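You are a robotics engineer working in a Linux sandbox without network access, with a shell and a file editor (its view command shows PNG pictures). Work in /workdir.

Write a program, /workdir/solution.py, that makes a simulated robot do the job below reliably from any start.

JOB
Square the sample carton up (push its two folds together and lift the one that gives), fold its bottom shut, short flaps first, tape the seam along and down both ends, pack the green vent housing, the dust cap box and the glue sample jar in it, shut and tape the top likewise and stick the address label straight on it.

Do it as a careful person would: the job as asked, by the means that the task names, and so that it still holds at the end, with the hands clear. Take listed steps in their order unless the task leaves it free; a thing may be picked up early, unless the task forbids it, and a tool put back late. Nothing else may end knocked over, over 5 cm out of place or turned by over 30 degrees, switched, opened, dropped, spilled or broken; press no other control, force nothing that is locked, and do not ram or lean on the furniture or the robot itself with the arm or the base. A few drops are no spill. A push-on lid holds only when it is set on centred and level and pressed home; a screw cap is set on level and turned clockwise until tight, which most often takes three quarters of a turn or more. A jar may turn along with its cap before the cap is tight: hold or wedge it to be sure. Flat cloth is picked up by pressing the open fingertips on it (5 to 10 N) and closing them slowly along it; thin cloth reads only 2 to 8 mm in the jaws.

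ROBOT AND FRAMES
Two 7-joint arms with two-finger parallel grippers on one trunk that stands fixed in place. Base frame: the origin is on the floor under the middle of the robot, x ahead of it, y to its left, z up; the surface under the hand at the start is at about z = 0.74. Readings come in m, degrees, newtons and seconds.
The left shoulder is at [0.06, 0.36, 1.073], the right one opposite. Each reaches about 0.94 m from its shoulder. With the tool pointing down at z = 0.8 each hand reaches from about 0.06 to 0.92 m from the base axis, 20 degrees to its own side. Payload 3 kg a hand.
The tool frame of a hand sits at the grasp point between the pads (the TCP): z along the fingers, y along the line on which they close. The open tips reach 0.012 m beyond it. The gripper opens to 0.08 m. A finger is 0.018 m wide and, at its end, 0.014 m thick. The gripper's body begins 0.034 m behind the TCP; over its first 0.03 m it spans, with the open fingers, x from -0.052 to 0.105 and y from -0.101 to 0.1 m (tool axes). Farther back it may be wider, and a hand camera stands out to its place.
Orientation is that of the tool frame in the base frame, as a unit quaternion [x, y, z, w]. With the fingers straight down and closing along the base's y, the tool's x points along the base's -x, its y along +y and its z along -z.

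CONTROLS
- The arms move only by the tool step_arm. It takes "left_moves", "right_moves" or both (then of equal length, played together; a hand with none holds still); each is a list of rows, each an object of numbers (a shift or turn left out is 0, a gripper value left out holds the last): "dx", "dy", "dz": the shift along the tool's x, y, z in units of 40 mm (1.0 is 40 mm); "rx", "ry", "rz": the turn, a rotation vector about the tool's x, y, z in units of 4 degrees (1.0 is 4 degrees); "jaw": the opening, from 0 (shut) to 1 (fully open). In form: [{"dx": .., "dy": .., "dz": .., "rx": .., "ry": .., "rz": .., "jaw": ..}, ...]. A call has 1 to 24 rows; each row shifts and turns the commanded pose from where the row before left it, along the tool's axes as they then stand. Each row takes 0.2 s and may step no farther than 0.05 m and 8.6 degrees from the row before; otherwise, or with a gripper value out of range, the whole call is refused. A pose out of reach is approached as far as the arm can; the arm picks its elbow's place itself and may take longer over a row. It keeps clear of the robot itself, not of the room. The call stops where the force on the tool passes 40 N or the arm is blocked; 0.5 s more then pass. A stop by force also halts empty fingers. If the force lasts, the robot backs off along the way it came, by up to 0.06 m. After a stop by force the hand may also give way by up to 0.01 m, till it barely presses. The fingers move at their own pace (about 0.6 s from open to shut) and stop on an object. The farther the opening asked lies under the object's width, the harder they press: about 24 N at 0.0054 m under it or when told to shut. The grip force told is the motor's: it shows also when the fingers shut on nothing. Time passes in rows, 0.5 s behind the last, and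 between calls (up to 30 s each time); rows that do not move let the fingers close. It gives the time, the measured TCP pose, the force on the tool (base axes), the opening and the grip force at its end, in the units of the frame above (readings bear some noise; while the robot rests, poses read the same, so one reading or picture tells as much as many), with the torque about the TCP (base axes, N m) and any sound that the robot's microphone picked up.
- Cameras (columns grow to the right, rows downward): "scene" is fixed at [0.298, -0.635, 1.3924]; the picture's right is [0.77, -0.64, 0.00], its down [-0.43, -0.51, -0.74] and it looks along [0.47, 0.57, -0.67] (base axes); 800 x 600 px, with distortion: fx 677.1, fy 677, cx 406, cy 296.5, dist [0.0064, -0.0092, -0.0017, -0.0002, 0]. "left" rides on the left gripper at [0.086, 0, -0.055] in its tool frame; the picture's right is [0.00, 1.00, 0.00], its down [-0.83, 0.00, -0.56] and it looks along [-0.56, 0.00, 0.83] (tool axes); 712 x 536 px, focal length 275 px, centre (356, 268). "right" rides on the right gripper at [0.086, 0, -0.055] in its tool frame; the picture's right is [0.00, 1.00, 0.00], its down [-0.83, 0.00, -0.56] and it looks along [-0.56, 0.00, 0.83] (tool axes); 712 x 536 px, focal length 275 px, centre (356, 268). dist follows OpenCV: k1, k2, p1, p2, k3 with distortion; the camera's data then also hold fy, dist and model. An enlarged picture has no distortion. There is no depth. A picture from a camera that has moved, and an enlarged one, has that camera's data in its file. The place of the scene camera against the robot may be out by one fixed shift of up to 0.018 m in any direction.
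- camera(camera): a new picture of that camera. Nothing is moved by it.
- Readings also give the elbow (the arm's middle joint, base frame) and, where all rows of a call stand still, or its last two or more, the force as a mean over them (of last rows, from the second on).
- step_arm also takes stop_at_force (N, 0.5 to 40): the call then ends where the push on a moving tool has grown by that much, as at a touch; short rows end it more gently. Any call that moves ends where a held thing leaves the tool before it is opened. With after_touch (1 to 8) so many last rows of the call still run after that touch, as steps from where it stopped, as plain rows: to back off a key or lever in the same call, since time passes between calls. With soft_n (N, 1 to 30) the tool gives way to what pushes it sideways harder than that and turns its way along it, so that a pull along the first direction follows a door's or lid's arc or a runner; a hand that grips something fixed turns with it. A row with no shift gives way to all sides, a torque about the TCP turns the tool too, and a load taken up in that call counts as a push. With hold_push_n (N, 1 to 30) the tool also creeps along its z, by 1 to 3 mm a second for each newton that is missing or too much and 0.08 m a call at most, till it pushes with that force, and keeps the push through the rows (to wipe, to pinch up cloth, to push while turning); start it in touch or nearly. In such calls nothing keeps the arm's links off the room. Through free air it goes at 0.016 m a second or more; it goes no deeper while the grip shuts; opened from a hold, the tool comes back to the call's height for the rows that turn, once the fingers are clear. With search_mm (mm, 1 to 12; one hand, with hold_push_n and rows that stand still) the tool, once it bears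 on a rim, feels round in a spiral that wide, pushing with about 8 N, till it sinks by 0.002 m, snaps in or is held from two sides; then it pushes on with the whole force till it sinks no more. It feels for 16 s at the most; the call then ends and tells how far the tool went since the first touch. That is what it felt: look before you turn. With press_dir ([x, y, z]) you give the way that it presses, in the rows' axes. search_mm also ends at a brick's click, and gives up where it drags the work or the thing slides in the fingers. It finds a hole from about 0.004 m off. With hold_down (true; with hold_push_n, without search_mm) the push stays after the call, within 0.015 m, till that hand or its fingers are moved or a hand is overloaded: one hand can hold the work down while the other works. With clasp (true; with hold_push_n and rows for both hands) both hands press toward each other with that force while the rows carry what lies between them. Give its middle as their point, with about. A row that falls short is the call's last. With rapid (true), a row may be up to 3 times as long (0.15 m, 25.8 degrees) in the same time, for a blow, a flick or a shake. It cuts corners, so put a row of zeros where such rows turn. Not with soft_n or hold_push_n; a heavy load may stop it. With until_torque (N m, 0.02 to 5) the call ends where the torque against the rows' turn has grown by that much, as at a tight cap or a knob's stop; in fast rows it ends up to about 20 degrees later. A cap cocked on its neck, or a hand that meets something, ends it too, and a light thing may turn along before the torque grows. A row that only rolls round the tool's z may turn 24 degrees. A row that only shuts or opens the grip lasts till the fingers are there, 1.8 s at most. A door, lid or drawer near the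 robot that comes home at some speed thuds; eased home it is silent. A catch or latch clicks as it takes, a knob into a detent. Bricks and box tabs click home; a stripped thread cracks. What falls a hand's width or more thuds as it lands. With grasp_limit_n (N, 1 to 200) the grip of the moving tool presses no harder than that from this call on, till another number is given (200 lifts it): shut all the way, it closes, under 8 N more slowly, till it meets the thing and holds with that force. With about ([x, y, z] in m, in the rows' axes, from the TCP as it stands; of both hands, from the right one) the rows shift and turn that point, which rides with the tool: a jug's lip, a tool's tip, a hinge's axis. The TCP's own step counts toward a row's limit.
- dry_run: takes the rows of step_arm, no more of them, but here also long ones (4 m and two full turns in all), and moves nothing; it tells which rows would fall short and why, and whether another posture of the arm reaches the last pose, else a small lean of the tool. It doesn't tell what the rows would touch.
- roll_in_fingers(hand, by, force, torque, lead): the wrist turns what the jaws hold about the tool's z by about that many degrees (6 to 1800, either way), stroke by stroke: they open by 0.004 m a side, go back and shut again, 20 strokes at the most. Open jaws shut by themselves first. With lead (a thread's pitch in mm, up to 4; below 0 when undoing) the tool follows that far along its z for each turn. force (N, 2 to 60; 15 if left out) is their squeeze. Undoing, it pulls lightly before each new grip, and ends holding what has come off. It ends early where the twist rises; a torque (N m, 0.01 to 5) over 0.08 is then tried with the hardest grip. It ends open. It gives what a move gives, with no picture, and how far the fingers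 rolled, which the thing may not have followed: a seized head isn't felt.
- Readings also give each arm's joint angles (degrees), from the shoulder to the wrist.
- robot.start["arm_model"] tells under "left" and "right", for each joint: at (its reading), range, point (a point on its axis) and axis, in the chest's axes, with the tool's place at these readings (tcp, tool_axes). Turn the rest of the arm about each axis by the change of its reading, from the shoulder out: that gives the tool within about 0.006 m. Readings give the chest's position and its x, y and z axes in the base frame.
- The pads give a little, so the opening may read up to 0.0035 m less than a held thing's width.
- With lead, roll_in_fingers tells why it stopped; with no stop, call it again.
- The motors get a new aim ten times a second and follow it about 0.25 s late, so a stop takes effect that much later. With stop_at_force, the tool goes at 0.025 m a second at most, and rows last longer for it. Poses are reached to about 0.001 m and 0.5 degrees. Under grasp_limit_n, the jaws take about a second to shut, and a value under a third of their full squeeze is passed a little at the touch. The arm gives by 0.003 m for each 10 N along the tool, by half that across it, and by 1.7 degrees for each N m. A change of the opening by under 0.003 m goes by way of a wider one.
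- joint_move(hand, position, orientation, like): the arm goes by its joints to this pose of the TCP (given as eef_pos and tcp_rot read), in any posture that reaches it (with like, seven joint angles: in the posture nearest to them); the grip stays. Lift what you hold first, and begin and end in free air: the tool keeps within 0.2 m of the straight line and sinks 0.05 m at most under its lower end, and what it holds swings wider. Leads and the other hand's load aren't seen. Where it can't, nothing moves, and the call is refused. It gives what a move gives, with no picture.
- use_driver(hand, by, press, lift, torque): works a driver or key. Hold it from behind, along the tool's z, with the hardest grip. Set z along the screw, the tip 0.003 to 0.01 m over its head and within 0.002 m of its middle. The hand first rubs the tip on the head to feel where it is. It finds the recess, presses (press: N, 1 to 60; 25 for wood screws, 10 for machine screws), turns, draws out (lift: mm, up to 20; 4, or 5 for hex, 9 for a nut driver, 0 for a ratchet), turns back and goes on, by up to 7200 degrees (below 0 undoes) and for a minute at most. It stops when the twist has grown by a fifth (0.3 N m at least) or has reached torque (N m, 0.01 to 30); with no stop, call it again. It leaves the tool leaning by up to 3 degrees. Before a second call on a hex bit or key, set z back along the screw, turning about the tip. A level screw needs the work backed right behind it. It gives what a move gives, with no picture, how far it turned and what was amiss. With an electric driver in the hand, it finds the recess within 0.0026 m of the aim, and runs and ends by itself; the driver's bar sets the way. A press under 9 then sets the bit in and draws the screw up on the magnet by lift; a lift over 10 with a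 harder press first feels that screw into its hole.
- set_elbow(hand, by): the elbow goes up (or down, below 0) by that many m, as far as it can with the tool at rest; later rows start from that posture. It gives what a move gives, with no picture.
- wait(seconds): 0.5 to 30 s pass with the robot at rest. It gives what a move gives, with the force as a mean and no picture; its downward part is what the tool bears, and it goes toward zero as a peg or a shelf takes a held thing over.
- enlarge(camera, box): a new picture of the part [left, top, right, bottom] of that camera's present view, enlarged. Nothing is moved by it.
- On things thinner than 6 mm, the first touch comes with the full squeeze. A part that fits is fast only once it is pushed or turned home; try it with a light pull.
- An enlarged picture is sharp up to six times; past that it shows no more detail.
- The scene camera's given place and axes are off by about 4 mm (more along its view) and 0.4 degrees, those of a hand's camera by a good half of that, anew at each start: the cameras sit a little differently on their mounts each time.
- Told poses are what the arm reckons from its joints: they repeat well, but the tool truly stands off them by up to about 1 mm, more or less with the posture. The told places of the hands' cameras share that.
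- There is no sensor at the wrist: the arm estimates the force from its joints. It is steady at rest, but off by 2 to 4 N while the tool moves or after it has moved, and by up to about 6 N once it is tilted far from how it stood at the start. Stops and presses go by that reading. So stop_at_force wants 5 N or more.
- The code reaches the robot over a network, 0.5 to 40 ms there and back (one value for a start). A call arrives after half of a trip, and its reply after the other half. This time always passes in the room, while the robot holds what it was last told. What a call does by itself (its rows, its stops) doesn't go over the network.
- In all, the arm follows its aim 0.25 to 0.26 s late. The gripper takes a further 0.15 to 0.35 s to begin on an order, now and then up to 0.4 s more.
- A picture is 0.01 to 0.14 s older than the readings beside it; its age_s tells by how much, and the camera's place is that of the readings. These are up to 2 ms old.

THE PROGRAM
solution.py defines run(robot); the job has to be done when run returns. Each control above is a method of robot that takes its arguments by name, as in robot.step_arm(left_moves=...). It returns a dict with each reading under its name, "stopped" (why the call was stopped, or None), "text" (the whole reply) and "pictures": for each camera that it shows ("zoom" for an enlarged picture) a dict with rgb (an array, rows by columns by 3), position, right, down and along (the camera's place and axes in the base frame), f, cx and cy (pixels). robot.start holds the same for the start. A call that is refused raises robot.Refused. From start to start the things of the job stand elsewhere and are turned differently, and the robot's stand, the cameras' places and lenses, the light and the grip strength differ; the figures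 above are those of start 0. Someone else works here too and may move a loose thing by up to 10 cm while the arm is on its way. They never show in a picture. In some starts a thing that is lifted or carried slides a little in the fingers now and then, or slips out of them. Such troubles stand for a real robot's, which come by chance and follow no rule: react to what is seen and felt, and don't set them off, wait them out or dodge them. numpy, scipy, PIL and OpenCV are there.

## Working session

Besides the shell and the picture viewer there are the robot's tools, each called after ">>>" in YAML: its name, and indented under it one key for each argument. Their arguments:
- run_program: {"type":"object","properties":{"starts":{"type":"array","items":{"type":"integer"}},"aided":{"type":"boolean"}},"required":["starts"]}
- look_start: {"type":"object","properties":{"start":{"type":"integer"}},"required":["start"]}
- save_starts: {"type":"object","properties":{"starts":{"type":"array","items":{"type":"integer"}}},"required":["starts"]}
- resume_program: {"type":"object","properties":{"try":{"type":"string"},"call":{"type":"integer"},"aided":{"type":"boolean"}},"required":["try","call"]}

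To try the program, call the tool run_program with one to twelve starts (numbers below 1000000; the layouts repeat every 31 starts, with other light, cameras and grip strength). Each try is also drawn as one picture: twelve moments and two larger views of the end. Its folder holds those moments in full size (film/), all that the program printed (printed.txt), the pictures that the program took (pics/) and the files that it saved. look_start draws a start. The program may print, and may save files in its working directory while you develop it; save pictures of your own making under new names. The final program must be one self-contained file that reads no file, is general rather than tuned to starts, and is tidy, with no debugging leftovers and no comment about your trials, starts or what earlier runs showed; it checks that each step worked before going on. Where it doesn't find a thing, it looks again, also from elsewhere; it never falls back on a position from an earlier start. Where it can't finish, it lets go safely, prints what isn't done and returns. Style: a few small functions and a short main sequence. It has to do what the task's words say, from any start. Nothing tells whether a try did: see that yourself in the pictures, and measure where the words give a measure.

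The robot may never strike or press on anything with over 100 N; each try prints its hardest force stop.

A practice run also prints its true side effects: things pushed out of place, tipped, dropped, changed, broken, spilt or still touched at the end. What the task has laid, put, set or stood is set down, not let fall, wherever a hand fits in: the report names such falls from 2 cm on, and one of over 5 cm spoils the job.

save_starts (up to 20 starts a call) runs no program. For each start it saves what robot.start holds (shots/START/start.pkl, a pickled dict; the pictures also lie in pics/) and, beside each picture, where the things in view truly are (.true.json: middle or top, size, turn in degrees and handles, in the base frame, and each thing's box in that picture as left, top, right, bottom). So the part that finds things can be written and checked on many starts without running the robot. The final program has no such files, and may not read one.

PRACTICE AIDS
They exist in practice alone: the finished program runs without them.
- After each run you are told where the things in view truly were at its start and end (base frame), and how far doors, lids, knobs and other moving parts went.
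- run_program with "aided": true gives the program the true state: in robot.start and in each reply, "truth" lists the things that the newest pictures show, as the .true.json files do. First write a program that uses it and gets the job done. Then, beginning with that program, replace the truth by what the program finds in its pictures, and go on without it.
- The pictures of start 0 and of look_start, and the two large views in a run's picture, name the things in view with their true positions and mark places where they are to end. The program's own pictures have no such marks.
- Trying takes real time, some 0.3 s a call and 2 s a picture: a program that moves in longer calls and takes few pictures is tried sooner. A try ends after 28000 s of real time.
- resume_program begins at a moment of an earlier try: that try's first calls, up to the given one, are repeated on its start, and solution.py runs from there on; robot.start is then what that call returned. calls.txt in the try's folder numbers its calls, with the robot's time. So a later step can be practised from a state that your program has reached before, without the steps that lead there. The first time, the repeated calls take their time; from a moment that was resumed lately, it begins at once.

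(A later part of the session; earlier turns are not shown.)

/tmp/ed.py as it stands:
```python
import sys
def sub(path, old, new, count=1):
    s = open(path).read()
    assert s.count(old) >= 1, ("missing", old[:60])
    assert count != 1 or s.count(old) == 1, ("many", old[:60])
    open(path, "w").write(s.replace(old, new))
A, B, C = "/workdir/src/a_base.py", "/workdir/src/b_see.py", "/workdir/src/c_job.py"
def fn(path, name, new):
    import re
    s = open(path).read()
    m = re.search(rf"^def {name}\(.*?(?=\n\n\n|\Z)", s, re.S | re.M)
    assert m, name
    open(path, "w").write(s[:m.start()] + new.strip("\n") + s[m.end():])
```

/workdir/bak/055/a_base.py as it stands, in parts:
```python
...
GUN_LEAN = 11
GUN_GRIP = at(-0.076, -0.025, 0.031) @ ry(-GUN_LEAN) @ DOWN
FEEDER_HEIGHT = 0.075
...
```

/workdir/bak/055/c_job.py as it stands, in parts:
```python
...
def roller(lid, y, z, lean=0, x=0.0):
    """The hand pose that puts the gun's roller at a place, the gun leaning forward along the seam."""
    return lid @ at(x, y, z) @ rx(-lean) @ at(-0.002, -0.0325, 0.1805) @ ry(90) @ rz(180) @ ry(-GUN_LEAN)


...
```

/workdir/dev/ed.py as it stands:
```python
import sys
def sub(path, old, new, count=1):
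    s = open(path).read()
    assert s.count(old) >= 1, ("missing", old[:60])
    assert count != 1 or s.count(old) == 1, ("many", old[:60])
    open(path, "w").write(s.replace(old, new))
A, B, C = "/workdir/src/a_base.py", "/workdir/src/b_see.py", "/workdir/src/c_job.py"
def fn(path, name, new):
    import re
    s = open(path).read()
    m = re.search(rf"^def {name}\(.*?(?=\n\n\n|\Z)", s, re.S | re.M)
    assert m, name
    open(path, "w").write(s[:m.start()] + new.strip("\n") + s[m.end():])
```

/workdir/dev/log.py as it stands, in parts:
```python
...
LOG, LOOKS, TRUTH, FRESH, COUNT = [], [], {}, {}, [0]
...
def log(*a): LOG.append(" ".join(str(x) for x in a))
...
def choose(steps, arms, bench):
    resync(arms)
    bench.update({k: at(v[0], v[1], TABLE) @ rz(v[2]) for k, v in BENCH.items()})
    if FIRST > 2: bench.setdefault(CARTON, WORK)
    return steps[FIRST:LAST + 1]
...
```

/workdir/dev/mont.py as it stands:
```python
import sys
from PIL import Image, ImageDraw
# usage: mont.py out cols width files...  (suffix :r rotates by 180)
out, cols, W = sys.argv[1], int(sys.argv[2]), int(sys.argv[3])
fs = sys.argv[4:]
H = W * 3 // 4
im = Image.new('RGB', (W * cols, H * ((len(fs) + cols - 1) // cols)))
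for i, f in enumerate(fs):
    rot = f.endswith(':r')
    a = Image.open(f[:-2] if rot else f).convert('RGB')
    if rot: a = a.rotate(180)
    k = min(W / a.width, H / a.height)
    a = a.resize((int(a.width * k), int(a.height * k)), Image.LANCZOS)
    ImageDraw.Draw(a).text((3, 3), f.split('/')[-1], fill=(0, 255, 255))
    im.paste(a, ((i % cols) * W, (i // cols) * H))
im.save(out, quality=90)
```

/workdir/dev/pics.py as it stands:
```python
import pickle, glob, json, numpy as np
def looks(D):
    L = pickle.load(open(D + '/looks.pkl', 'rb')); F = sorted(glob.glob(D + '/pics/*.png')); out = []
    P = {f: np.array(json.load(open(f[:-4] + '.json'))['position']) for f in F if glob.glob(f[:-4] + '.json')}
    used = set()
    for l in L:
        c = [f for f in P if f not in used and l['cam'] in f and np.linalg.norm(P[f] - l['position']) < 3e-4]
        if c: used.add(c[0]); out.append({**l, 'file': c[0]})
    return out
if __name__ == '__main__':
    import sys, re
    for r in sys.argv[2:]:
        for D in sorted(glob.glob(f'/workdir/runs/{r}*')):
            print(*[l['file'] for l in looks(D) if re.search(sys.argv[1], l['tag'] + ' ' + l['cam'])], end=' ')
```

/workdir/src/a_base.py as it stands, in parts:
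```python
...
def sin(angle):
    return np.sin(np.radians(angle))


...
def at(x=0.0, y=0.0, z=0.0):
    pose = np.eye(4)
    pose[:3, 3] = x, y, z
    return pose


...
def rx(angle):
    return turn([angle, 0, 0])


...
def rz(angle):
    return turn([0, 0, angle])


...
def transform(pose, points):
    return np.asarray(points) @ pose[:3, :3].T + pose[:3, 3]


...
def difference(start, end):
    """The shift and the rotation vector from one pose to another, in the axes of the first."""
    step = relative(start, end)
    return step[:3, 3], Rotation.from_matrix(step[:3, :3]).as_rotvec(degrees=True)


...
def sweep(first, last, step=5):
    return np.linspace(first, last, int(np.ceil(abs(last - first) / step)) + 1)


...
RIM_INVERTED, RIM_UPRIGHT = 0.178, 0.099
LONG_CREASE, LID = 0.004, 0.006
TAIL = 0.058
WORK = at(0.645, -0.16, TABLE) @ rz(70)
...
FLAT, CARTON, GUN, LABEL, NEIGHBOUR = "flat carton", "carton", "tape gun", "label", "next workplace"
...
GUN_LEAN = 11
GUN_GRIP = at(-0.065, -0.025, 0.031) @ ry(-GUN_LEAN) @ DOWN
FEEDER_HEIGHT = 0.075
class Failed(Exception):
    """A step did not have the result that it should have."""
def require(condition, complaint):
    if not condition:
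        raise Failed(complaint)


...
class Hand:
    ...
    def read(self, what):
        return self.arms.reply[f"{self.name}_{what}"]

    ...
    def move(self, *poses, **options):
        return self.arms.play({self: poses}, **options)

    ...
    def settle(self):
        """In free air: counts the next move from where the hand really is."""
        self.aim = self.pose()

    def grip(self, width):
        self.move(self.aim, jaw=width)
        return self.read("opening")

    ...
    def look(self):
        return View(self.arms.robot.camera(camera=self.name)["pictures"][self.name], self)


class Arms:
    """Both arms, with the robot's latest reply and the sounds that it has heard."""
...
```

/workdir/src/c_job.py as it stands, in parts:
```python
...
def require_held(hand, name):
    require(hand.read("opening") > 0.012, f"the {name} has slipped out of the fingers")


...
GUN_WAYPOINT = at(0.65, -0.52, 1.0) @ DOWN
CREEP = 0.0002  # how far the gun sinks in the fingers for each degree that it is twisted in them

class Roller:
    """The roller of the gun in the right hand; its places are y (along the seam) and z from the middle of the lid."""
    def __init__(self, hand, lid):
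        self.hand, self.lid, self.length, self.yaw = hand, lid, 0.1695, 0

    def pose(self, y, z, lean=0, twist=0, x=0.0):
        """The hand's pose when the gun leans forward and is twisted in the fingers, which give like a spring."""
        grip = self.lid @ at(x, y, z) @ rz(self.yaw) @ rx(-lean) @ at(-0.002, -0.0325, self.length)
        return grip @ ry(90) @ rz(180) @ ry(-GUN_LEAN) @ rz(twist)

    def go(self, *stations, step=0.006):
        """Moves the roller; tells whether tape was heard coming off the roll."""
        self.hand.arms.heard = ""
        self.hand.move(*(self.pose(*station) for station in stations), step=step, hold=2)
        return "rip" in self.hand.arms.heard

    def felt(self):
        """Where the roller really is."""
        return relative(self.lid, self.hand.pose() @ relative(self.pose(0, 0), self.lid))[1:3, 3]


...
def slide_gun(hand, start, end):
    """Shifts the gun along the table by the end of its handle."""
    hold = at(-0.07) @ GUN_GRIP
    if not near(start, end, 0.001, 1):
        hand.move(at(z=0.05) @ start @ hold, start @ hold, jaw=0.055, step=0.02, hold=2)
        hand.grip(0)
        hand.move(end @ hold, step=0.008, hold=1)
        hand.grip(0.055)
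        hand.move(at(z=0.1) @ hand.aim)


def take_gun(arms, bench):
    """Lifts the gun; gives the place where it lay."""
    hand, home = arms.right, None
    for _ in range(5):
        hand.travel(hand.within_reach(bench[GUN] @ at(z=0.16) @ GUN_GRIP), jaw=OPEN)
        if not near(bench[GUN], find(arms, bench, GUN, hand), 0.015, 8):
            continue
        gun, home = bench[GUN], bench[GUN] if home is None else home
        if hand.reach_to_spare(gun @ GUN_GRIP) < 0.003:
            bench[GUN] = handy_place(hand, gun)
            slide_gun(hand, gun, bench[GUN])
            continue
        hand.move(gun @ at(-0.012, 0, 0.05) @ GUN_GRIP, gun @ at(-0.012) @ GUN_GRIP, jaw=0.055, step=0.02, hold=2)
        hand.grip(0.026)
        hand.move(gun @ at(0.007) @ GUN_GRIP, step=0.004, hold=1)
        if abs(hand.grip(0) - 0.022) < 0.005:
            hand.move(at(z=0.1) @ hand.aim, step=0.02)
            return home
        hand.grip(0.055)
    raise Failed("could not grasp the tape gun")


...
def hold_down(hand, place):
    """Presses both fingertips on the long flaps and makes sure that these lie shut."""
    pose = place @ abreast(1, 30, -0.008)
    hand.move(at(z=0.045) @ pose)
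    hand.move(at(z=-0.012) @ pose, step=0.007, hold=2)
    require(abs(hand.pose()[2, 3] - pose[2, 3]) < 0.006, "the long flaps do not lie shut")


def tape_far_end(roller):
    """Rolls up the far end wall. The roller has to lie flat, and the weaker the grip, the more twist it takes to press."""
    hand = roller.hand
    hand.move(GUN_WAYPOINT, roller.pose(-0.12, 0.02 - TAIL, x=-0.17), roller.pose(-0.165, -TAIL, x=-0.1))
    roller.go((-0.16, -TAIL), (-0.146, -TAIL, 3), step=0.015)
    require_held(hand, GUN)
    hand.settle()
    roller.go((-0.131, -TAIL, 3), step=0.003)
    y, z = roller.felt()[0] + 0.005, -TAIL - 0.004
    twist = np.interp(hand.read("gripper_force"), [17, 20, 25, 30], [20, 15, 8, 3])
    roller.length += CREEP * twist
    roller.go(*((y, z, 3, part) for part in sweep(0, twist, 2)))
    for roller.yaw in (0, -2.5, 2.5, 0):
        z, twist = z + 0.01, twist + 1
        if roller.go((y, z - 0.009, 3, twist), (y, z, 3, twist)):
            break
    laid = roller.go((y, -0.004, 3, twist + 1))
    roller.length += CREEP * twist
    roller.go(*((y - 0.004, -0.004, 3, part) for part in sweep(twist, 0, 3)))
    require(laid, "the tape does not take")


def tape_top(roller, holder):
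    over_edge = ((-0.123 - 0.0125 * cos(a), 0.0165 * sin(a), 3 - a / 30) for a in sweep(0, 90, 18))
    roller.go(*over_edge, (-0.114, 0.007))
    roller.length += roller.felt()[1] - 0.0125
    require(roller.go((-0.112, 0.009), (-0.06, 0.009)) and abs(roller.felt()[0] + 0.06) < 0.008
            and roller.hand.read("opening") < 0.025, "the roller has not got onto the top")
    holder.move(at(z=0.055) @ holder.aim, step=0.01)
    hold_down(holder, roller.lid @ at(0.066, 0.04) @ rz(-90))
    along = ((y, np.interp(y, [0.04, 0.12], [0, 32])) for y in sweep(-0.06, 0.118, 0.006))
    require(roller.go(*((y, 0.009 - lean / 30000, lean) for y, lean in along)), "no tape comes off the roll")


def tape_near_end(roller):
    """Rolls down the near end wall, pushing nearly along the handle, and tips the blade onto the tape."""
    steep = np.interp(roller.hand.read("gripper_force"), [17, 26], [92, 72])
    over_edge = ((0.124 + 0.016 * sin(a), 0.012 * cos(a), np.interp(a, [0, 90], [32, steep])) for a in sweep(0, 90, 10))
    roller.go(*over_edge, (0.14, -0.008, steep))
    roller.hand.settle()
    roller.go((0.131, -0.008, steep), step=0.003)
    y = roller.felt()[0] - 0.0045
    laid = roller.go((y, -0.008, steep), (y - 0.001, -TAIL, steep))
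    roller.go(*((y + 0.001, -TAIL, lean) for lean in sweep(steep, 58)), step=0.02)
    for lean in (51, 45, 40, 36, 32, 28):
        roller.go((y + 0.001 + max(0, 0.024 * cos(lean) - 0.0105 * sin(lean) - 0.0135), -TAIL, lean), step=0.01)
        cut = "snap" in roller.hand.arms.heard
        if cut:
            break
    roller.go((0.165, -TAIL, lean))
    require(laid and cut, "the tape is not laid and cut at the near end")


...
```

View /workdir/v/m.jpg

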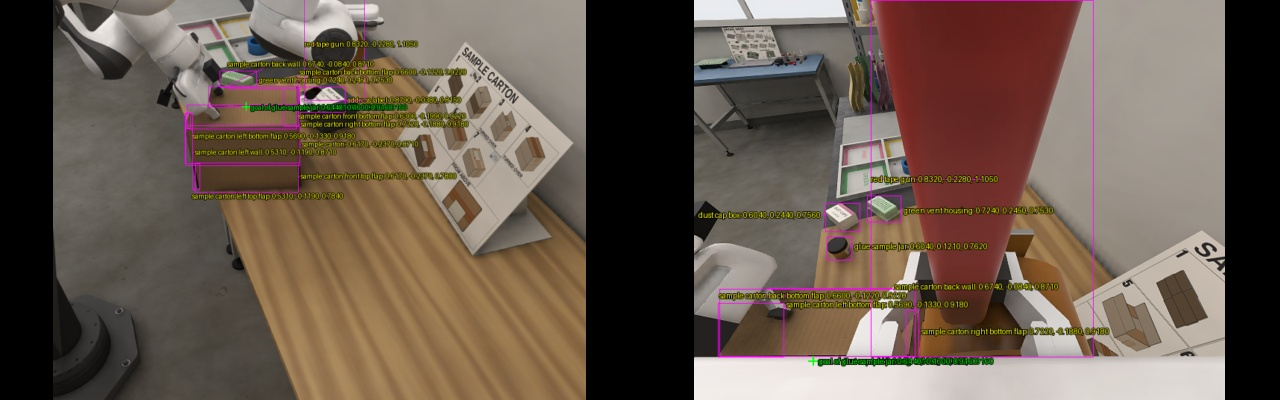

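```bash
cd /workdir && python3 - <<'E'
exec(open('/workdir/dev/ed.py').read())
sub(A,"GUN_GRIP = at(-0.065,","GUN_GRIP = at(-0.076,")
sub(A,"TAIL = 0.058","TAIL = 0.052")
sub(C,"self.hand, self.lid, self.length, self.yaw = hand, lid, 0.1695, 0","self.hand, self.lid, self.length = hand, lid, 0.1805")
sub(C," @ rz(self.yaw) @ rx(-lean)"," @ rx(-lean)")
sub(C,"""        hand.move(gun @ at(-0.012, 0, 0.05) @ GUN_GRIP, gun @ at(-0.012) @ GUN_GRIP, jaw=0.055, step=0.02, hold=2)
        hand.grip(0.026)
        hand.move(gun @ at(0.007) @ GUN_GRIP, step=0.004, hold=1)
""","""        hand.move(at(z=0.05) @ gun @ GUN_GRIP, gun @ GUN_GRIP, jaw=0.055, step=0.02, hold=2)
""")
sub(C,"hold = at(-0.07) @ GUN_GRIP","hold = at(-0.059) @ GUN_GRIP")
fn(C,"tape_far_end",'''def tape_far_end(roller):
    """Rolls up the far end wall; the weaker the grip, the more twist it takes to press the tape on."""
    hand = roller.hand
    hand.move(GUN_WAYPOINT, roller.pose(-0.12, 0.02 - TAIL, x=-0.17), roller.pose(-0.165, -TAIL, x=-0.1))
    roller.go((-0.16, -TAIL), (-0.146, -TAIL, 3), step=0.015)
    require_held(hand, GUN)
    hand.settle()
    roller.go((-0.131, -TAIL, 3), step=0.003)
    y = roller.felt()[0] + 0.005
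    twist = np.interp(hand.read("gripper_force"), [17, 20, 25, 30], [18, 13, 7, 4])
    for x, more in ((0, 0), (0.008, 3), (-0.008, 6)):
        roller.go((y - 0.008, -TAIL, 3, 0, x), *((y, -TAIL, 3, part, x) for part in sweep(0, twist + more, 2)), (y, -0.006, 3, twist + more, x),
                  *((y - 0.004, -0.006, 3, part, x) for part in sweep(twist + more, 0, 3)))
        roller.length += CREEP * (twist + more)
        if "rip" in hand.arms.heard:
            return
    raise Failed("the tape does not take")
''')
sub(C,"CREEP = 0.0002 ","CREEP = 0.0003 ")
sub(C,"""    steep = np.interp(roller.hand.read("gripper_force"), [17, 26], [92, 72])
""","""    steep = 74
""")
E
cat > dev/x1.py <<'E'
_top0 = tape_top
def tape_top(r, holder):
    def gun():
        r.hand.look(); t = TRUTH["red tape gun"]; c, h = (transform(np.linalg.inv(r.lid), p) for p in (t["centre"], t["handles"][0])); log("GUN tilt", t["tilt"], "roller x", (c[0] + (c[0] - h[0]) * 1.5) * 1000)
    gun(); _top0(r, holder); gun()
E
./rs 063_start45 4 4 aid dev/x1.py
```

```text
runs/063_start45 call 66
```

>>> resume_program:
  try: "063_start45"
  call: 66
  aided: true

```text
start 45: the program ran to its end; ended at 223 s after 21 calls; force stops 0; side effects: lab carton back bottom is still touched; lab carton front bottom is still touched; lab gun is still touched; picture: runs/066_start45/film.png
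truly, at the start (base frame, m): sample carton middle [0.664, -0.089, 0.742], turned -83.0 degrees; green vent housing middle [0.681, 0.118, 0.755], turned 88.0 degrees; sample carton inside top [0.619, -0.095, 0.823], turned -83.0 degrees; dust cap box middle [0.737, 0.254, 0.758], turned -112.0 degrees; glue sample jar middle [0.632, 0.301, 0.762], turned 67.0 degrees; address label middle [0.86, 0.194, 0.815], turned -66.0 degrees; sample carton back bottom flap middle [0.593, -0.259, 0.751], turned to 0.0 degrees (shut 90.0, open 0.0); sample carton back wall middle [0.683, -0.248, 0.751], turned to 178.0 degrees (shut 90.0, open 0.0); sample carton right bottom flap middle [0.602, -0.299, 0.745], turned to -0.0 degrees (shut 90.0, open 0.0); sample carton front bottom flap middle [0.573, -0.101, 0.742], turned to 0.0 degrees (shut 90.0, open 0.0); sample carton right wall middle [0.689, -0.288, 0.745], turned to 2.0 degrees (shut 90.0, open 0.0); sample carton left bottom flap middle [0.572, -0.06, 0.748], turned to 0.0 degrees (shut 90.0, open 0.0); sample carton left wall middle [0.659, -0.049, 0.748], turned to 2.0 degrees (shut 90.0, open 0.0); sample carton back top flap middle [0.774, -0.237, 0.751], turned to 0.0 degrees (shut 90.0, open 0.0); sample carton right top flap middle [0.775, -0.277, 0.745], turned to -0.0 degrees (shut 90.0, open 0.0); sample carton front top flap middle [0.754, -0.078, 0.742], turned to 0.0 degrees (shut 90.0, open 0.0)
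truly, at the end (base frame, m): sample carton middle [0.615, -0.237, 0.871], turned -20.0 degrees; green vent housing middle [0.603, 0.192, 0.755], turned 90.0 degrees; dust cap box middle [0.737, 0.254, 0.758], turned -112.0 degrees; glue sample jar middle [0.632, 0.301, 0.762], turned 67.0 degrees; address label middle [0.86, 0.194, 0.815], turned -66.0 degrees; sample carton left bottom flap middle [0.567, -0.135, 0.918], turned to 90.0 degrees (shut 90.0, open 0.0); sample carton front bottom flap middle [0.628, -0.199, 0.922], turned to 90.3 degrees (shut 90.0, open 0.0); sample carton back bottom flap middle [0.659, -0.123, 0.922], turned to 90.3 degrees (shut 90.0, open 0.0); red tape gun middle [0.768, -0.207, 1.075], turned -15.0 degrees; sample carton left wall middle [0.529, -0.12, 0.871], turned to 88.7 degrees (shut 90.0, open 0.0); sample carton back wall middle [0.673, -0.084, 0.871], turned to 91.3 degrees (shut 90.0, open 0.0); sample carton right bottom flap middle [0.72, -0.187, 0.918], turned to 90.0 degrees (shut 90.0, open 0.0); sample carton left top flap middle [0.529, -0.12, 0.784], turned to 0.0 degrees (shut 90.0, open 0.0); sample carton front top flap middle [0.615, -0.236, 0.78], turned to 1.5 degrees (shut 90.0, open 0.0); sample carton back top flap middle [0.672, -0.084, 0.78], turned to 0.3 degrees (shut 90.0, open 0.0); sample carton right wall middle [0.758, -0.202, 0.871], turned to 88.7 degrees (shut 90.0, open 0.0)
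truly, parts that move: sample carton back bottom flap turns from 90 (shut) to 0 (open) degrees: 0 at the start, 0 to 90.3 on the way, 90.3 at the end; sample carton back wall turns from 90 (shut) to 0 (open) degrees: 178 at the start, 47.5 to 178 on the way, 91.3 at the end; sample carton right bottom flap turns from 90 (shut) to 0 (open) degrees: -0 at the start, -7.7 to 148.8 on the way, 90 at the end; sample carton front bottom flap turns from 90 (shut) to 0 (open) degrees: 0 at the start, 0 to 90.3 on the way, 90.3 at the end; sample carton right wall turns from 90 (shut) to 0 (open) degrees: 2 at the start, 2 to 132.5 on the way, 88.7 at the end; sample carton left bottom flap turns from 90 (shut) to 0 (open) degrees: 0 at the start, -7.8 to 144.1 on the way, 90 at the end; sample carton left wall turns from 90 (shut) to 0 (open) degrees: 2 at the start, 2 to 132.5 on the way, 88.7 at the end; sample carton back top flap turns from 90 (shut) to 0 (open) degrees: 0 at the start, 0 to 0.9 on the way, 0.3 at the end
Stopped: the roller has not got onto the top. Not done: tape the bottom.
```

```bash
cd /workdir && W=135 ./lg 74 112; python3 dev/mont.py v/m.jpg 2 600 $(python3 dev/pics.py check_tape 066)
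```

```text
#74 182s grip R[779,-539,772] e0,0,1 F1,1,2 o22.1 | c[615,-237,871 -20 90] w89 b90,90,90,90 t0,?,2,0
#75 184s take_gun R[778,-539,870] e-1,0,-1 F1,0,-5 o22.1 | c[615,-237,871 -20 90] w89 b90,90,90,90 t0,?,2,0
#76 189s tape_far_end R[796,-324,1053] e0,0,0 F-1,0,-2 o22.1 | c[615,-238,871 -20 90] w89 b90,90,90,90 t0,?,2,0
#77 192s tape_far_end R[803,-220,1054] e-1,-1,0 F-2,-1,-2 o22.1 aim -146.0,-52.0 felt [-145.5  -52.4] rot 0.09 len 180.5 g 19
#78 194s tape_far_end R[790,-215,1055] e1,-1,1 F2,-2,-1 o22.1 aim -131.0,-52.0 felt [-135.9  -51.4] rot -1.02 len 180.5 g 20
#80 200s tape_far_end R[794,-216,1101] e1,0,1 F-2,1,-1 o22.1 aim -134.9,-6.0 felt [-135.7   -4.9] rot 0.14 len 180.5 g 20
#82 208s tape_far_end R[796,-208,1104] e1,0,1 F-1,0,-1 o22.1 aim -134.9,-6.0 felt [-136.3   -5.5] rot -0.05 len 184.5 g 21
   ! 83 tape_far_end heard: rip
   ! 84 tape_far_end heard: rip
#84 217s tape_far_end R[790,-223,1109] e1,0,1 F-4,0,0 o22.1 aim -134.9,-6.0 felt [-135.2   -5.4] rot 0.02 len 189.4 g 21
GUN tilt 93 roller x 0.10530358649261246
   ! 86 tape_top heard: rip
#86 220s tape_top R[784,-213,1130] e2,-1,4 F4,-3,4 o22.6 aim -114.0,7.0 felt [-123.     9.6] rot -2.03 len 195.2 g 20
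   ! 87 tape_top heard: rip, rip
#87 223s tape_top R[733,-195,1127] e2,-1,2 F4,-1,2 o28.9 aim -60.0,9.0 felt [-70.2   9.9] rot -2.25 len 192.3 g 20
FAILED ['tape_seam', 'tape_top', 'tape_top', 'require'] the roller has not got onto the topTraceback (most recent call last):
  File "/workdir/dev/mont.py", line 16, in <module>
    im.save(out, quality=90)
    ~~~~~~~^^^^^^^^^^^^^^^^^
    save_handler(self, fp, filename)
    ~~~~~~~~~~~~^^^^^^^^^^^^^^^^^^^^
    ImageFile._save(
    ~~~~~~~~~~~~~~~^
        im, fp, [ImageFile._Tile("jpeg", (0, 0) + im.size, 0, rawmode)], bufsize
        ^^^^^^^^^^^^^^^^^^^^^^^^^^^^^^^^^^^^^^^^^^^^^^^^^^^^^^^^^^^^^^^^^^^^^^^^
    )
    ^
    _encode_tile(im, fp, tile, bufsize, fh)
    ~~~~~~~~~~~~^^^^^^^^^^^^^^^^^^^^^^^^^^^
    encoder.setimage(im.im, extents)
    ~~~~~~~~~~~~~~~~^^^^^^^^^^^^^^^^
ValueError: cannot write empty image
```

```bash
cd /workdir && cat > dev/x1.py <<'E'
def _run(robot):
    arms = Arms(robot); bench = {}; choose([], arms, bench); hand = arms.right; lid = WORK @ at(z=RIM_INVERTED + LID)
    r = Roller(hand, lid); OUT = []
    def gun():
        hand.look(); t = TRUTH["red tape gun"]; c, h = (transform(np.linalg.inv(lid), p) for p in (t["centre"], t["handles"][0])); OUT.append(f"GUN tilt {t['tilt']} centre x {c[0]*1000:.1f} handle {h[0]*1000:.1f} wall {transform(np.linalg.inv(lid), TRUTH['right wall']['centre'])*1000}")
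    def away():
        hand.move(r.pose(-.15, -.03)); arms.heard = ""; hand.move(r.pose(-.15, .04), r.pose(-.12, .04, x=-.2)); hand.move(r.pose(-.15, .04))
    def trial(name, values, setup):
        s = ""; r.go((-.15, -.035), step=.02); hand.settle()
        for v in values:
            press, z, x, yaw, lean = setup(v); r.lid = lid @ at(x / 1000, -.1355) @ rz(yaw) @ at(0, .1355); y = -.1355 - .024 * sin(abs(yaw))
            hand.move(r.pose(y - .002, z / 1000, lean), step=.01)
            hit = r.go((y + press / 1000, z / 1000, lean), step=.002); d = difference(hand.aim, hand.pose())
            s += f" {v:g}:{-d[1][2]:.1f}" + "*" * hit; hand.move(r.pose(y - .002, z / 1000, lean))
            if hit: break
        OUT.append(name + s); r.lid = lid
        if hit: away()
    gun()
    trial("x from + yaw+3", range(24, -25, -4), lambda v: (5, -35, v, 3, 0))
    trial("x from - yaw+3", range(-48, 9, 4), lambda v: (5, -35, v, 3, 0))
    trial("x from + yaw-3", range(48, -25, -4), lambda v: (5, -35, v, -3, 0))
    trial("x from - yaw-3", range(-24, 25, 4), lambda v: (5, -35, v, -3, 0))
    trial("force lean0", range(1, 12), lambda v: (v, -35, -6, 3, 0))
    trial("force lean-8", range(1, 12), lambda v: (v, -35, -6, 3, -8))
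    trial("force lean-15", range(1, 12), lambda v: (v, -35, -2, 0, -15))
    gun()
    print("\n".join(OUT))
E
./rs 066_start45 @77 9 aid dev/x1.py; sed -n 1,44p dev/kin.py | cut -c1-170; head -3 runs/066_start45/calls.txt
```

```text
runs/066_start45 call 77
# offline Panda kinematics in the robot's joint readings
import numpy as np
LO = np.radians([-164, -99, -164, 6, -164, -33, -209]); HI = np.radians([164, 99, 164, 174, 164, 179, 119])
DH = [(0, 0, 0), (0, 0, -1), (0, .316, 1), (.0825, 0, 1), (-.0825, .384, -1), (0, 0, 1), (.088, 0, 1)]
MIR = np.diag([1., -1, 1, 1])
def frames(q, h):
    s = [q[0], q[1], q[2], -q[3], q[4], np.pi - q[5], q[6]]
    M = np.eye(4); M[:3, 3] = (.06, -.36, 1.073); out = []
    for (a, d, al), t in zip(DH, s):
        c, n = np.cos(t), np.sin(t); ca = 1 - abs(al)
        M = M @ np.array([[c, -n, 0, a], [n * ca, c * ca, -al, -al * d], [n * al, c * al, ca, ca * d], [0, 0, 0, 1]])
        out.append(M)
    out.append(M @ np.array([[-1., 0, 0, 0], [0, -1, 0, 0], [0, 0, 1, .207], [0, 0, 0, 1]]))
    return out if h == "right" else [MIR @ F @ MIR for F in out]
SG = np.array([1, 1, 1, -1, 1, -1, 1])
def ik(M, q, h, it=30, null=0.05):
    if h == "left": M = MIR @ M @ MIR
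    q = np.array(q, float); lo = LO.copy(); lo[3] = np.radians(20)
    for k in range(it):
        F = frames(q, "right"); E = F[-1]
        Z = np.array([f[:3, 2] for f in F[:7]]) * SG[:, None]; O = np.array([f[:3, 3] for f in F[:7]])
        J = np.vstack([np.cross(Z, E[:3, 3] - O).T, Z.T * .3])
        e = np.r_[M[:3, 3] - E[:3, 3], .3 * Rot.from_matrix(M[:3, :3] @ E[:3, :3].T).as_rotvec()]
        Ji = J.T @ np.linalg.inv(J @ J.T + 2e-4 * np.eye(6))
        u = (2 * q - lo - HI) / (HI - lo)
        dq = Ji @ e
        if k < it - 3:
            n = np.linalg.svd(J)[2][-1]; dq = dq - n * np.clip(n @ (u ** 5 * 3 + .15 * u), -1, 1) * null
        dq *= min(1, .3 / (abs(dq).max() + 1e-9))
        q = np.clip(q + dq, lo, HI)
    return q, np.linalg.norm(e)
HOME = np.radians([5, 20, 3, 110, 0, 50, 0])
def track(path, h, q=HOME, show=True, names=None):
    A = frames(q, h)[-1]; worst = 0; marg = 999
    for i, B in enumerate(path):
        n = int(max(1, dist(A, B) / .04, ang(A, B) / 10)); w = 0; m = 999
        for k in range(n):
            q, e = ik(blend(A, B, (k + 1) / n), q, h, 8); w = max(w, e)
            lo = LO.copy(); lo[3] = np.radians(27); m = min(m, np.degrees(np.minimum(q - lo, HI - q).min()))
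        A = B; worst = max(worst, w); marg = min(marg, m)
        if show:
            F = frames(q, h)
            print(names[i] if names else i, f"err {w*1000:.0f} marg {m:.0f}", np.degrees(q).round().astype(int), "elbow", F[3][:3, 3].round(2), "wrist", F[5][:3, 3].round
    return q, worst, marg
1 2.0 s step_arm
2 2.0 s camera
3 2.0 s camera
```

>>> resume_program:
  try: "066_start45"
  call: 77
  aided: true

```text
start 45: the program ran to its end; ended at 506 s after 288 calls; force stops 0; side effects: lab carton back bottom is still touched; lab carton front bottom is still touched; lab gun is still touched; picture: runs/067_start45/film.png
truly, at the start (base frame, m): sample carton middle [0.664, -0.089, 0.742], turned -83.0 degrees; green vent housing middle [0.681, 0.118, 0.755], turned 88.0 degrees; sample carton inside top [0.619, -0.095, 0.823], turned -83.0 degrees; dust cap box middle [0.737, 0.254, 0.758], turned -112.0 degrees; glue sample jar middle [0.632, 0.301, 0.762], turned 67.0 degrees; address label middle [0.86, 0.194, 0.815], turned -66.0 degrees; sample carton back bottom flap middle [0.593, -0.259, 0.751], turned to 0.0 degrees (shut 90.0, open 0.0); sample carton back wall middle [0.683, -0.248, 0.751], turned to 178.0 degrees (shut 90.0, open 0.0); sample carton right bottom flap middle [0.602, -0.299, 0.745], turned to -0.0 degrees (shut 90.0, open 0.0); sample carton front bottom flap middle [0.573, -0.101, 0.742], turned to 0.0 degrees (shut 90.0, open 0.0); sample carton right wall middle [0.689, -0.288, 0.745], turned to 2.0 degrees (shut 90.0, open 0.0); sample carton left bottom flap middle [0.572, -0.06, 0.748], turned to 0.0 degrees (shut 90.0, open 0.0); sample carton left wall middle [0.659, -0.049, 0.748],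 turned to 2.0 degrees (shut 90.0, open 0.0); sample carton back top flap middle [0.774, -0.237, 0.751], turned to 0.0 degrees (shut 90.0, open 0.0); sample carton right top flap middle [0.775, -0.277, 0.745], turned to -0.0 degrees (shut 90.0, open 0.0); sample carton front top flap middle [0.754, -0.078, 0.742], turned to 0.0 degrees (shut 90.0, open 0.0)
truly, at the end (base frame, m): green vent housing middle [0.603, 0.192, 0.755], turned 90.0 degrees; sample carton inside top [0.642, -0.16, 0.916], turned -19.0 degrees; dust cap box middle [0.737, 0.254, 0.758], turned -112.0 degrees; glue sample jar middle [0.632, 0.301, 0.762], turned 67.0 degrees; address label middle [0.86, 0.194, 0.815], turned -66.0 degrees; sample carton left bottom flap middle [0.567, -0.135, 0.918], turned to 90.0 degrees (shut 90.0, open 0.0); sample carton front bottom flap middle [0.628, -0.199, 0.922], turned to 90.3 degrees (shut 90.0, open 0.0); sample carton back bottom flap middle [0.659, -0.123, 0.922], turned to 90.3 degrees (shut 90.0, open 0.0); red tape gun middle [0.85, -0.234, 0.99], turned 153.0 degrees; sample carton left wall middle [0.529, -0.12, 0.871], turned to 88.6 degrees (shut 90.0, open 0.0); sample carton back wall middle [0.673, -0.084, 0.871], turned to 91.4 degrees (shut 90.0, open 0.0); sample carton right bottom flap middle [0.72, -0.187, 0.918], turned to 90.0 degrees (shut 90.0, open 0.0); sample carton left top flap middle [0.529, -0.12, 0.784], turned to 0.0 degrees (shut 90.0, open 0.0); sample carton back top flap middle [0.673, -0.084, 0.78], turned to 0.3 degrees (shut 90.0, open 0.0); sample carton right wall middle [0.758, -0.201, 0.871], turned to 88.6 degrees (shut 90.0, open 0.0); sample carton right top flap middle [0.758, -0.201, 0.784], turned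 to -0.0 degrees (shut 90.0, open 0.0)
truly, parts that move: sample carton back bottom flap turns from 90 (shut) to 0 (open) degrees: 0 at the start, 0 to 90.3 on the way, 90.3 at the end; sample carton back wall turns from 90 (shut) to 0 (open) degrees: 178 at the start, 91.3 to 178 on the way, 91.4 at the end; sample carton right bottom flap turns from 90 (shut) to 0 (open) degrees: -0 at the start, -0 to 90.1 on the way, 90 at the end; sample carton front bottom flap turns from 90 (shut) to 0 (open) degrees: 0 at the start, 0 to 90.3 on the way, 90.3 at the end; sample carton right wall turns from 90 (shut) to 0 (open) degrees: 2 at the start, 2 to 88.7 on the way, 88.6 at the end; sample carton left bottom flap turns from 90 (shut) to 0 (open) degrees: 0 at the start, 0 to 90.1 on the way, 90 at the end; sample carton left wall turns from 90 (shut) to 0 (open) degrees: 2 at the start, 2 to 88.7 on the way, 88.6 at the end; sample carton back top flap turns from 90 (shut) to 0 (open) degrees: 0 at the start, 0 to 0.6 on the way, 0.3 at the end
GUN tilt 98 centre x 4.5 handle -8.8 wall [  -0.8188 -120.5501  -53.    ]
x from + yaw+3 24:1.0 20:0.8 16:0.8 12:0.8 8:0.7 4:0.8 0:0.8 -4:0.7 -8:0.8 -12:0.8 -16:0.9 -20:0.8 -24:0.8
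x from - yaw+3 -48:1.1 -44:1.1 -40:1.2 -36:1.2 -32:1.2 -28:1.1 -24:1.2 -20:1.2 -16:1.2 -12:1.2 -8:1.3 -4:1.3 0:0.9 4:0.9 8:0.8
x from + yaw-3 48:0.9 44:1.1 40:0.9 36:1.0 32:1.0 28:1.1 24:1.1 20:1.1 16:1.1 12:1.1 8:1.2 4:1.2 0:1.1 -4:1.2 -8:1.1 -12:1.3 -16:1.3 -20:1.3 -24:1.2
x from - yaw-3 -24:0.7 -20:0.7 -16:0.7 -12:0.8 -8:0.8 -4:0.8 0:0.9 4:0.9 8:0.9 12:0.9 16:1.0 20:0.9 24:0.8
force lean0 1:0.3 2:0.5 3:0.6 4:0.8 5:0.9 6:1.0 7:0.9 8:1.0 9:1.0 10:1.0 11:1.1
force lean-8 1:0.7 2:0.9 3:1.0 4:1.1 5:1.1 6:1.2 7:1.2 8:1.2 9:1.2 10:1.2 11:1.3
force lean-15 1:1.1 2:1.1 3:1.2 4:1.1 5:1.1 6:1.2 7:1.2 8:1.2 9:1.2 10:1.2 11:1.2
GUN tilt 92 centre x 0.6 handle -2.4 wall [   0.1209 -120.2081  -53.    ]
```

```bash
cd /workdir && python3 - <<'E'
exec(open('/workdir/dev/ed.py').read())
fn(C,"tape_far_end",'''def tape_far_end(roller):
    """Straightens the gun against the long wall and rolls up the far end wall; a weak grip takes more twist to press."""
    hand, lean = roller.hand, -12
    hand.move(GUN_WAYPOINT, roller.pose(-0.11, -0.03, x=-0.18))
    require_held(hand, GUN)
    hand.settle()
    hand.move(roller.pose(-0.1, -0.03, x=-0.15), roller.pose(-0.1, -0.03, x=-0.109), step=0.006, hold=2)
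    hand.move(roller.pose(-0.1, -0.03, x=-0.125), roller.pose(-0.16, -TAIL, x=-0.12), roller.pose(-0.155, -TAIL), step=0.03)
    roller.go((-0.144, -TAIL, lean), (-0.131, -TAIL, lean), step=0.004)
    y = roller.felt()[0] + 0.005
    least = np.interp(hand.read("gripper_force"), [17, 20, 25, 30], [16, 11, 6, 3])
    for x, twist in ((0, least), (-0.008, least + 4), (0.008, least + 4)):
        laid = roller.go((y - 0.008, -TAIL, lean, 0, x), *((y, -TAIL, lean, part, x) for part in sweep(0, twist, 2)),
                         *((y, -0.008, lean, part, x) for part in sweep(twist, 0, 3)))
        roller.length += CREEP * twist
        if laid:
            return
    raise Failed("the tape does not take")
''')
fn(C,"tape_top",'''def tape_top(roller, holder):
    roller.go((-0.14, 0, -12), (-0.135, 0.028, -10), (-0.11, 0.028, -8), (-0.11, 0.008, -8))
    roller.length += roller.felt()[1] - 0.0125
    require(roller.go((-0.11, 0.009, -8), (-0.06, 0.009, -8)) and roller.hand.read("opening") < 0.025, "the roller sticks on the top")
    holder.move(at(z=0.055) @ holder.aim, step=0.01)
    hold_down(holder, roller.lid @ at(0.066, 0.04) @ rz(-90))
    along = ((y, np.interp(y, [-0.06, 0.04, 0.12], [-8, 0, 32])) for y in sweep(-0.06, 0.118, 0.006))
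    require(roller.go(*((y, 0.009 - lean / 30000, lean) for y, lean in along)), "no tape comes off the roll")
''')
sub(C,"""    steep = 74
""","""    steep = np.interp(roller.hand.read("gripper_force"), [17, 26], [92, 72])
""")
sub(C,"CREEP = 0.0003 ","CREEP = 0.0004 ")
sub(A,"TAIL = 0.052","TAIL = 0.054")
E
cat > dev/x1.py <<'E'
_top0, _end0 = tape_top, tape_near_end
def gun(r):
    r.hand.look(); t = TRUTH["red tape gun"]; c, h = (transform(np.linalg.inv(r.lid), p) for p in (t["centre"], t["handles"][0])); log("GUN tilt", t["tilt"], "roller x", (c[0] + (c[0] - h[0]) * 1.5) * 1000)
_go1 = Roller.go
def _go2(s, *a, **k):
    v = _go1(s, *a, **k); gun(s); return v
Roller.go = _go2
E
./rs 063_start45 4 4 aid dev/x1.py
```

```text
runs/063_start45 call 66
```

>>> resume_program:
  try: "063_start45"
  call: 66
  aided: true

```text
start 45: the program ran to its end; ended at 266 s after 51 calls; force stops 0; side effects: lab carton back bottom is still touched; lab gun is still touched; picture: runs/068_start45/film.png
truly, at the start (base frame, m): sample carton middle [0.664, -0.089, 0.742], turned -83.0 degrees; green vent housing middle [0.681, 0.118, 0.755], turned 88.0 degrees; sample carton inside top [0.619, -0.095, 0.823], turned -83.0 degrees; dust cap box middle [0.737, 0.254, 0.758], turned -112.0 degrees; glue sample jar middle [0.632, 0.301, 0.762], turned 67.0 degrees; address label middle [0.86, 0.194, 0.815], turned -66.0 degrees; sample carton back bottom flap middle [0.593, -0.259, 0.751], turned to 0.0 degrees (shut 90.0, open 0.0); sample carton back wall middle [0.683, -0.248, 0.751], turned to 178.0 degrees (shut 90.0, open 0.0); sample carton right bottom flap middle [0.602, -0.299, 0.745], turned to -0.0 degrees (shut 90.0, open 0.0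); sample carton front bottom flap middle [0.573, -0.101, 0.742], turned to 0.0 degrees (shut 90.0, open 0.0); sample carton right wall middle [0.689, -0.288, 0.745], turned to 2.0 degrees (shut 90.0, open 0.0); sample carton left bottom flap middle [0.572, -0.06, 0.748], turned to 0.0 degrees (shut 90.0, open 0.0); sample carton left wall middle [0.659, -0.049, 0.748], turned to 2.0 degrees (shut 90.0, open 0.0); sample carton back top flap middle [0.774, -0.237, 0.751], turned to 0.0 degrees (shut 90.0, open 0.0); sample carton right top flap middle [0.775, -0.277, 0.745], turned to -0.0 degrees (shut 90.0, open 0.0); sample carton front top flap middle [0.754, -0.078, 0.742], turned to 0.0 degrees (shut 90.0, open 0.0)
truly, at the end (base frame, m): sample carton middle [0.617, -0.237, 0.871], turned -19.0 degrees; green vent housing middle [0.603, 0.192, 0.755], turned 90.0 degrees; sample carton inside top [0.644, -0.16, 0.916], turned -19.0 degrees; glue sample jar middle [0.632, 0.301, 0.762], turned 67.0 degrees; sample carton back bottom flap middle [0.661, -0.122, 0.922], turned to 90.3 degrees (shut 90.0, open 0.0); red tape gun middle [0.466, -0.099, 1.016], turned -23.0 degrees; sample carton back wall middle [0.674, -0.084, 0.871], turned to 91.4 degrees (shut 90.0, open 0.0); sample carton left bottom flap middle [0.569, -0.135, 0.918], turned to 90.0 degrees (shut 90.0, open 0.0); sample carton front bottom flap middle [0.63, -0.199, 0.922], turned to 90.2 degrees (shut 90.0, open 0.0); sample carton left wall middle [0.53, -0.12, 0.871], turned to 88.6 degrees (shut 90.0, open 0.0); sample carton right bottom flap middle [0.722, -0.187, 0.918], turned to 90.0 degrees (shut 90.0, open 0.0); sample carton back top flap middle [0.674, -0.085, 0.78], turned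 to 0.8 degrees (shut 90.0, open 0.0); sample carton right wall middle [0.76, -0.201, 0.871], turned to 88.6 degrees (shut 90.0, open 0.0); sample carton left top flap middle [0.53, -0.12, 0.784], turned to 0.0 degrees (shut 90.0, open 0.0); sample carton front top flap middle [0.617, -0.237, 0.78], turned to 0.8 degrees (shut 90.0, open 0.0); sample carton right top flap middle [0.76, -0.201, 0.784], turned to -0.0 degrees (shut 90.0, open 0.0)
truly, parts that move: sample carton back bottom flap turns from 90 (shut) to 0 (open) degrees: 0 at the start, 0 to 90.3 on the way, 90.3 at the end; sample carton back wall turns from 90 (shut) to 0 (open) degrees: 178 at the start, 91.3 to 178 on the way, 91.4 at the end; sample carton right bottom flap turns from 90 (shut) to 0 (open) degrees: -0 at the start, -0 to 90.1 on the way, 90 at the end; sample carton front bottom flap turns from 90 (shut) to 0 (open) degrees: 0 at the start, 0 to 90.3 on the way, 90.2 at the end; sample carton right wall turns from 90 (shut) to 0 (open) degrees: 2 at the start, 2 to 88.7 on the way, 88.6 at the end; sample carton left bottom flap turns from 90 (shut) to 0 (open) degrees: 0 at the start, 0 to 90.1 on the way, 90 at the end; sample carton left wall turns from 90 (shut) to 0 (open) degrees: 2 at the start, 2 to 88.7 on the way, 88.6 at the end; sample carton back top flap turns from 90 (shut) to 0 (open) degrees: 0 at the start, 0 to 0.8 on the way, 0.8 at the end
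Stopped: the tape is not laid and cut at the near end. Not done: tape the bottom.
```

```bash
cd /workdir && W=125 ./lg 76 116 | sed 's/| c.*//'; python3 dev/mont.py v/m.jpg 2 600 $(python3 dev/pics.py check_tape 068) 2>/dev/null
```

```text
#76 190s tape_far_end R[718,-379,1074] e1,1,0 F-3,0,-1 o22.1 
#77 193s tape_far_end R[731,-311,1074] e-1,-1,0 F-2,-3,-2 o22.1 
#78 196s tape_far_end R[820,-227,1050] e-1,-1,0 F-1,1,-2 o22.1 
#79 200s _go2 R[832,-233,1040] e0,-3,0 F3,0,-3 o22.1 aim -131.0,-54.0 felt [-135.2  -55.4] rot -1.08 len 180.5 g 20
GUN tilt 90 roller x -4.380691087897959
   ! 81 _go2 heard: rip
#81 206s _go2 R[830,-231,1086] e-1,-1,0 F0,-1,-2 o22.6 aim -130.2,-8.0 felt [-130.3   -8.6] rot -0.32 len 180.5 g 20
GUN tilt 90 roller x -5.021547469953709
   ! 83 _go2 heard: rip
#83 210s _go2 R[801,-221,1116] e-1,-2,5 F0,-1,10 o22.1 aim -110.0,8.0 felt [-108.    13.7] rot 0.36 len 185.1 g 20
GUN tilt 90 roller x -2.6809436515857628
   ! 85 _go2 heard: rip, rip
#85 213s _go2 R[754,-204,1116] e-1,-1,3 F1,0,7 o22.1 aim -60.0,9.0 felt [-58.   12.4] rot 0.31 len 186.3 g 20
GUN tilt 90 roller x -4.190654765710622
#87 215s tape_top L[585,-138,981] e0,0,0 F0,1,-3 
#88 218s hold_down L[629,-84,983] e0,1,-1 F0,0,-2 
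#89 221s hold_down L[630,-84,939] e0,1,12 F-6,2,24 
   ! 90 _go2 heard: rip, rip, rip
   ! 91 _go2 heard: rip, rip, rip
   ! 92 _go2 heard: rip, rip
#93 238s _go2 R[468,-101,1111] e-1,-3,3 F0,-1,7 o22.1 aim 118.0,8.0 felt [114.8  12.2] rot -0.96 len 186.3 g 20
GUN tilt 90 roller x -5.2270232393923015
#96 248s _go2 R[340,-54,961] e-1,-2,-1 F-1,0,-1 o22.1 aim 140.0,-8.0 felt [139.9  -8.3] rot -0.07 len 186.3 g 20
GUN tilt 90 roller x -6.40506749050767
   ! 98 _go2 heard: rip
#98 250s _go2 R[347,-54,961] e-2,0,-1 F-6,2,0 o22.4 aim 131.0,-8.0 felt [133.6 -10.3] rot 0.47 len 186.3 g 20
GUN tilt 90 roller x -5.847127824204233
   ! 100 _go2 heard: rip
#100 252s _go2 R[349,-55,916] e-3,1,0 F-8,2,-2 o22.9 aim 128.1,-54.0 felt [131.3 -55.8] rot 0.55 len 186.3 g 20
GUN tilt 90 roller x -6.1027801583387955
#102 255s _go2 R[390,-70,996] e0,-1,0 F-2,-1,-3 o22.9 aim 130.1,-54.0 felt [129.3 -53.1] rot -0.37 len 186.3 g 20
GUN tilt 90 roller x -7.460507451325316
#104 256s _go2 R[405,-75,1013] e0,0,1 F-2,-1,-2 o22.9 aim 130.1,-54.0 felt [129.3 -52.8] rot -0.32 len 186.3 g 20
GUN tilt 89 roller x -7.116761761280323
#106 258s _go2 R[420,-81,1025] e0,-1,1 F-1,-1,-1 o22.9 aim 130.1,-54.0 felt [128.6 -52.6] rot -0.45 len 186.3 g 19
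GUN tilt 89 roller x -7.1150362145609645
#108 259s _go2 R[433,-85,1034] e0,0,0 F-2,-1,-2 o22.9 aim 130.1,-54.0 felt [129.6 -53.6] rot -0.18 len 186.3 g 21
GUN tilt 89 roller x -9.122247623200089
#110 260s _go2 R[444,-89,1041] e0,0,1 F-1,1,-1 o22.9 aim 130.1,-54.0 felt [129.6 -52.9] rot -0.20 len 186.3 g 20
GUN tilt 89 roller x -7.754167049897363
#112 262s _go2 R[453,-93,1046] e-1,0,1 F-5,0,1 o22.9 aim 131.4,-54.0 felt [134.4 -53.9] rot 0.65 len 186.3 g 21
GUN tilt 90 roller x -5.575945569595418
#114 263s _go2 R[462,-95,1052] e-2,1,2 F-9,2,3 o23.1 aim 132.8,-54.0 felt [136.5 -52.4] rot 0.38 len 186.3 g 20
GUN tilt 89 roller x -2.9710616834960972
#116 266s _go2 R[434,-86,1050] e0,-1,1 F0,1,-1 o23.1 aim 165.0,-54.0 felt [163.3 -52.9] rot -0.38 len 186.3 g 21
GUN tilt 89 roller x -6.439623661506411
FAILED ['tape_seam', 'tape_near_end', 'require'] the tape is not laid and cut at the near end
```

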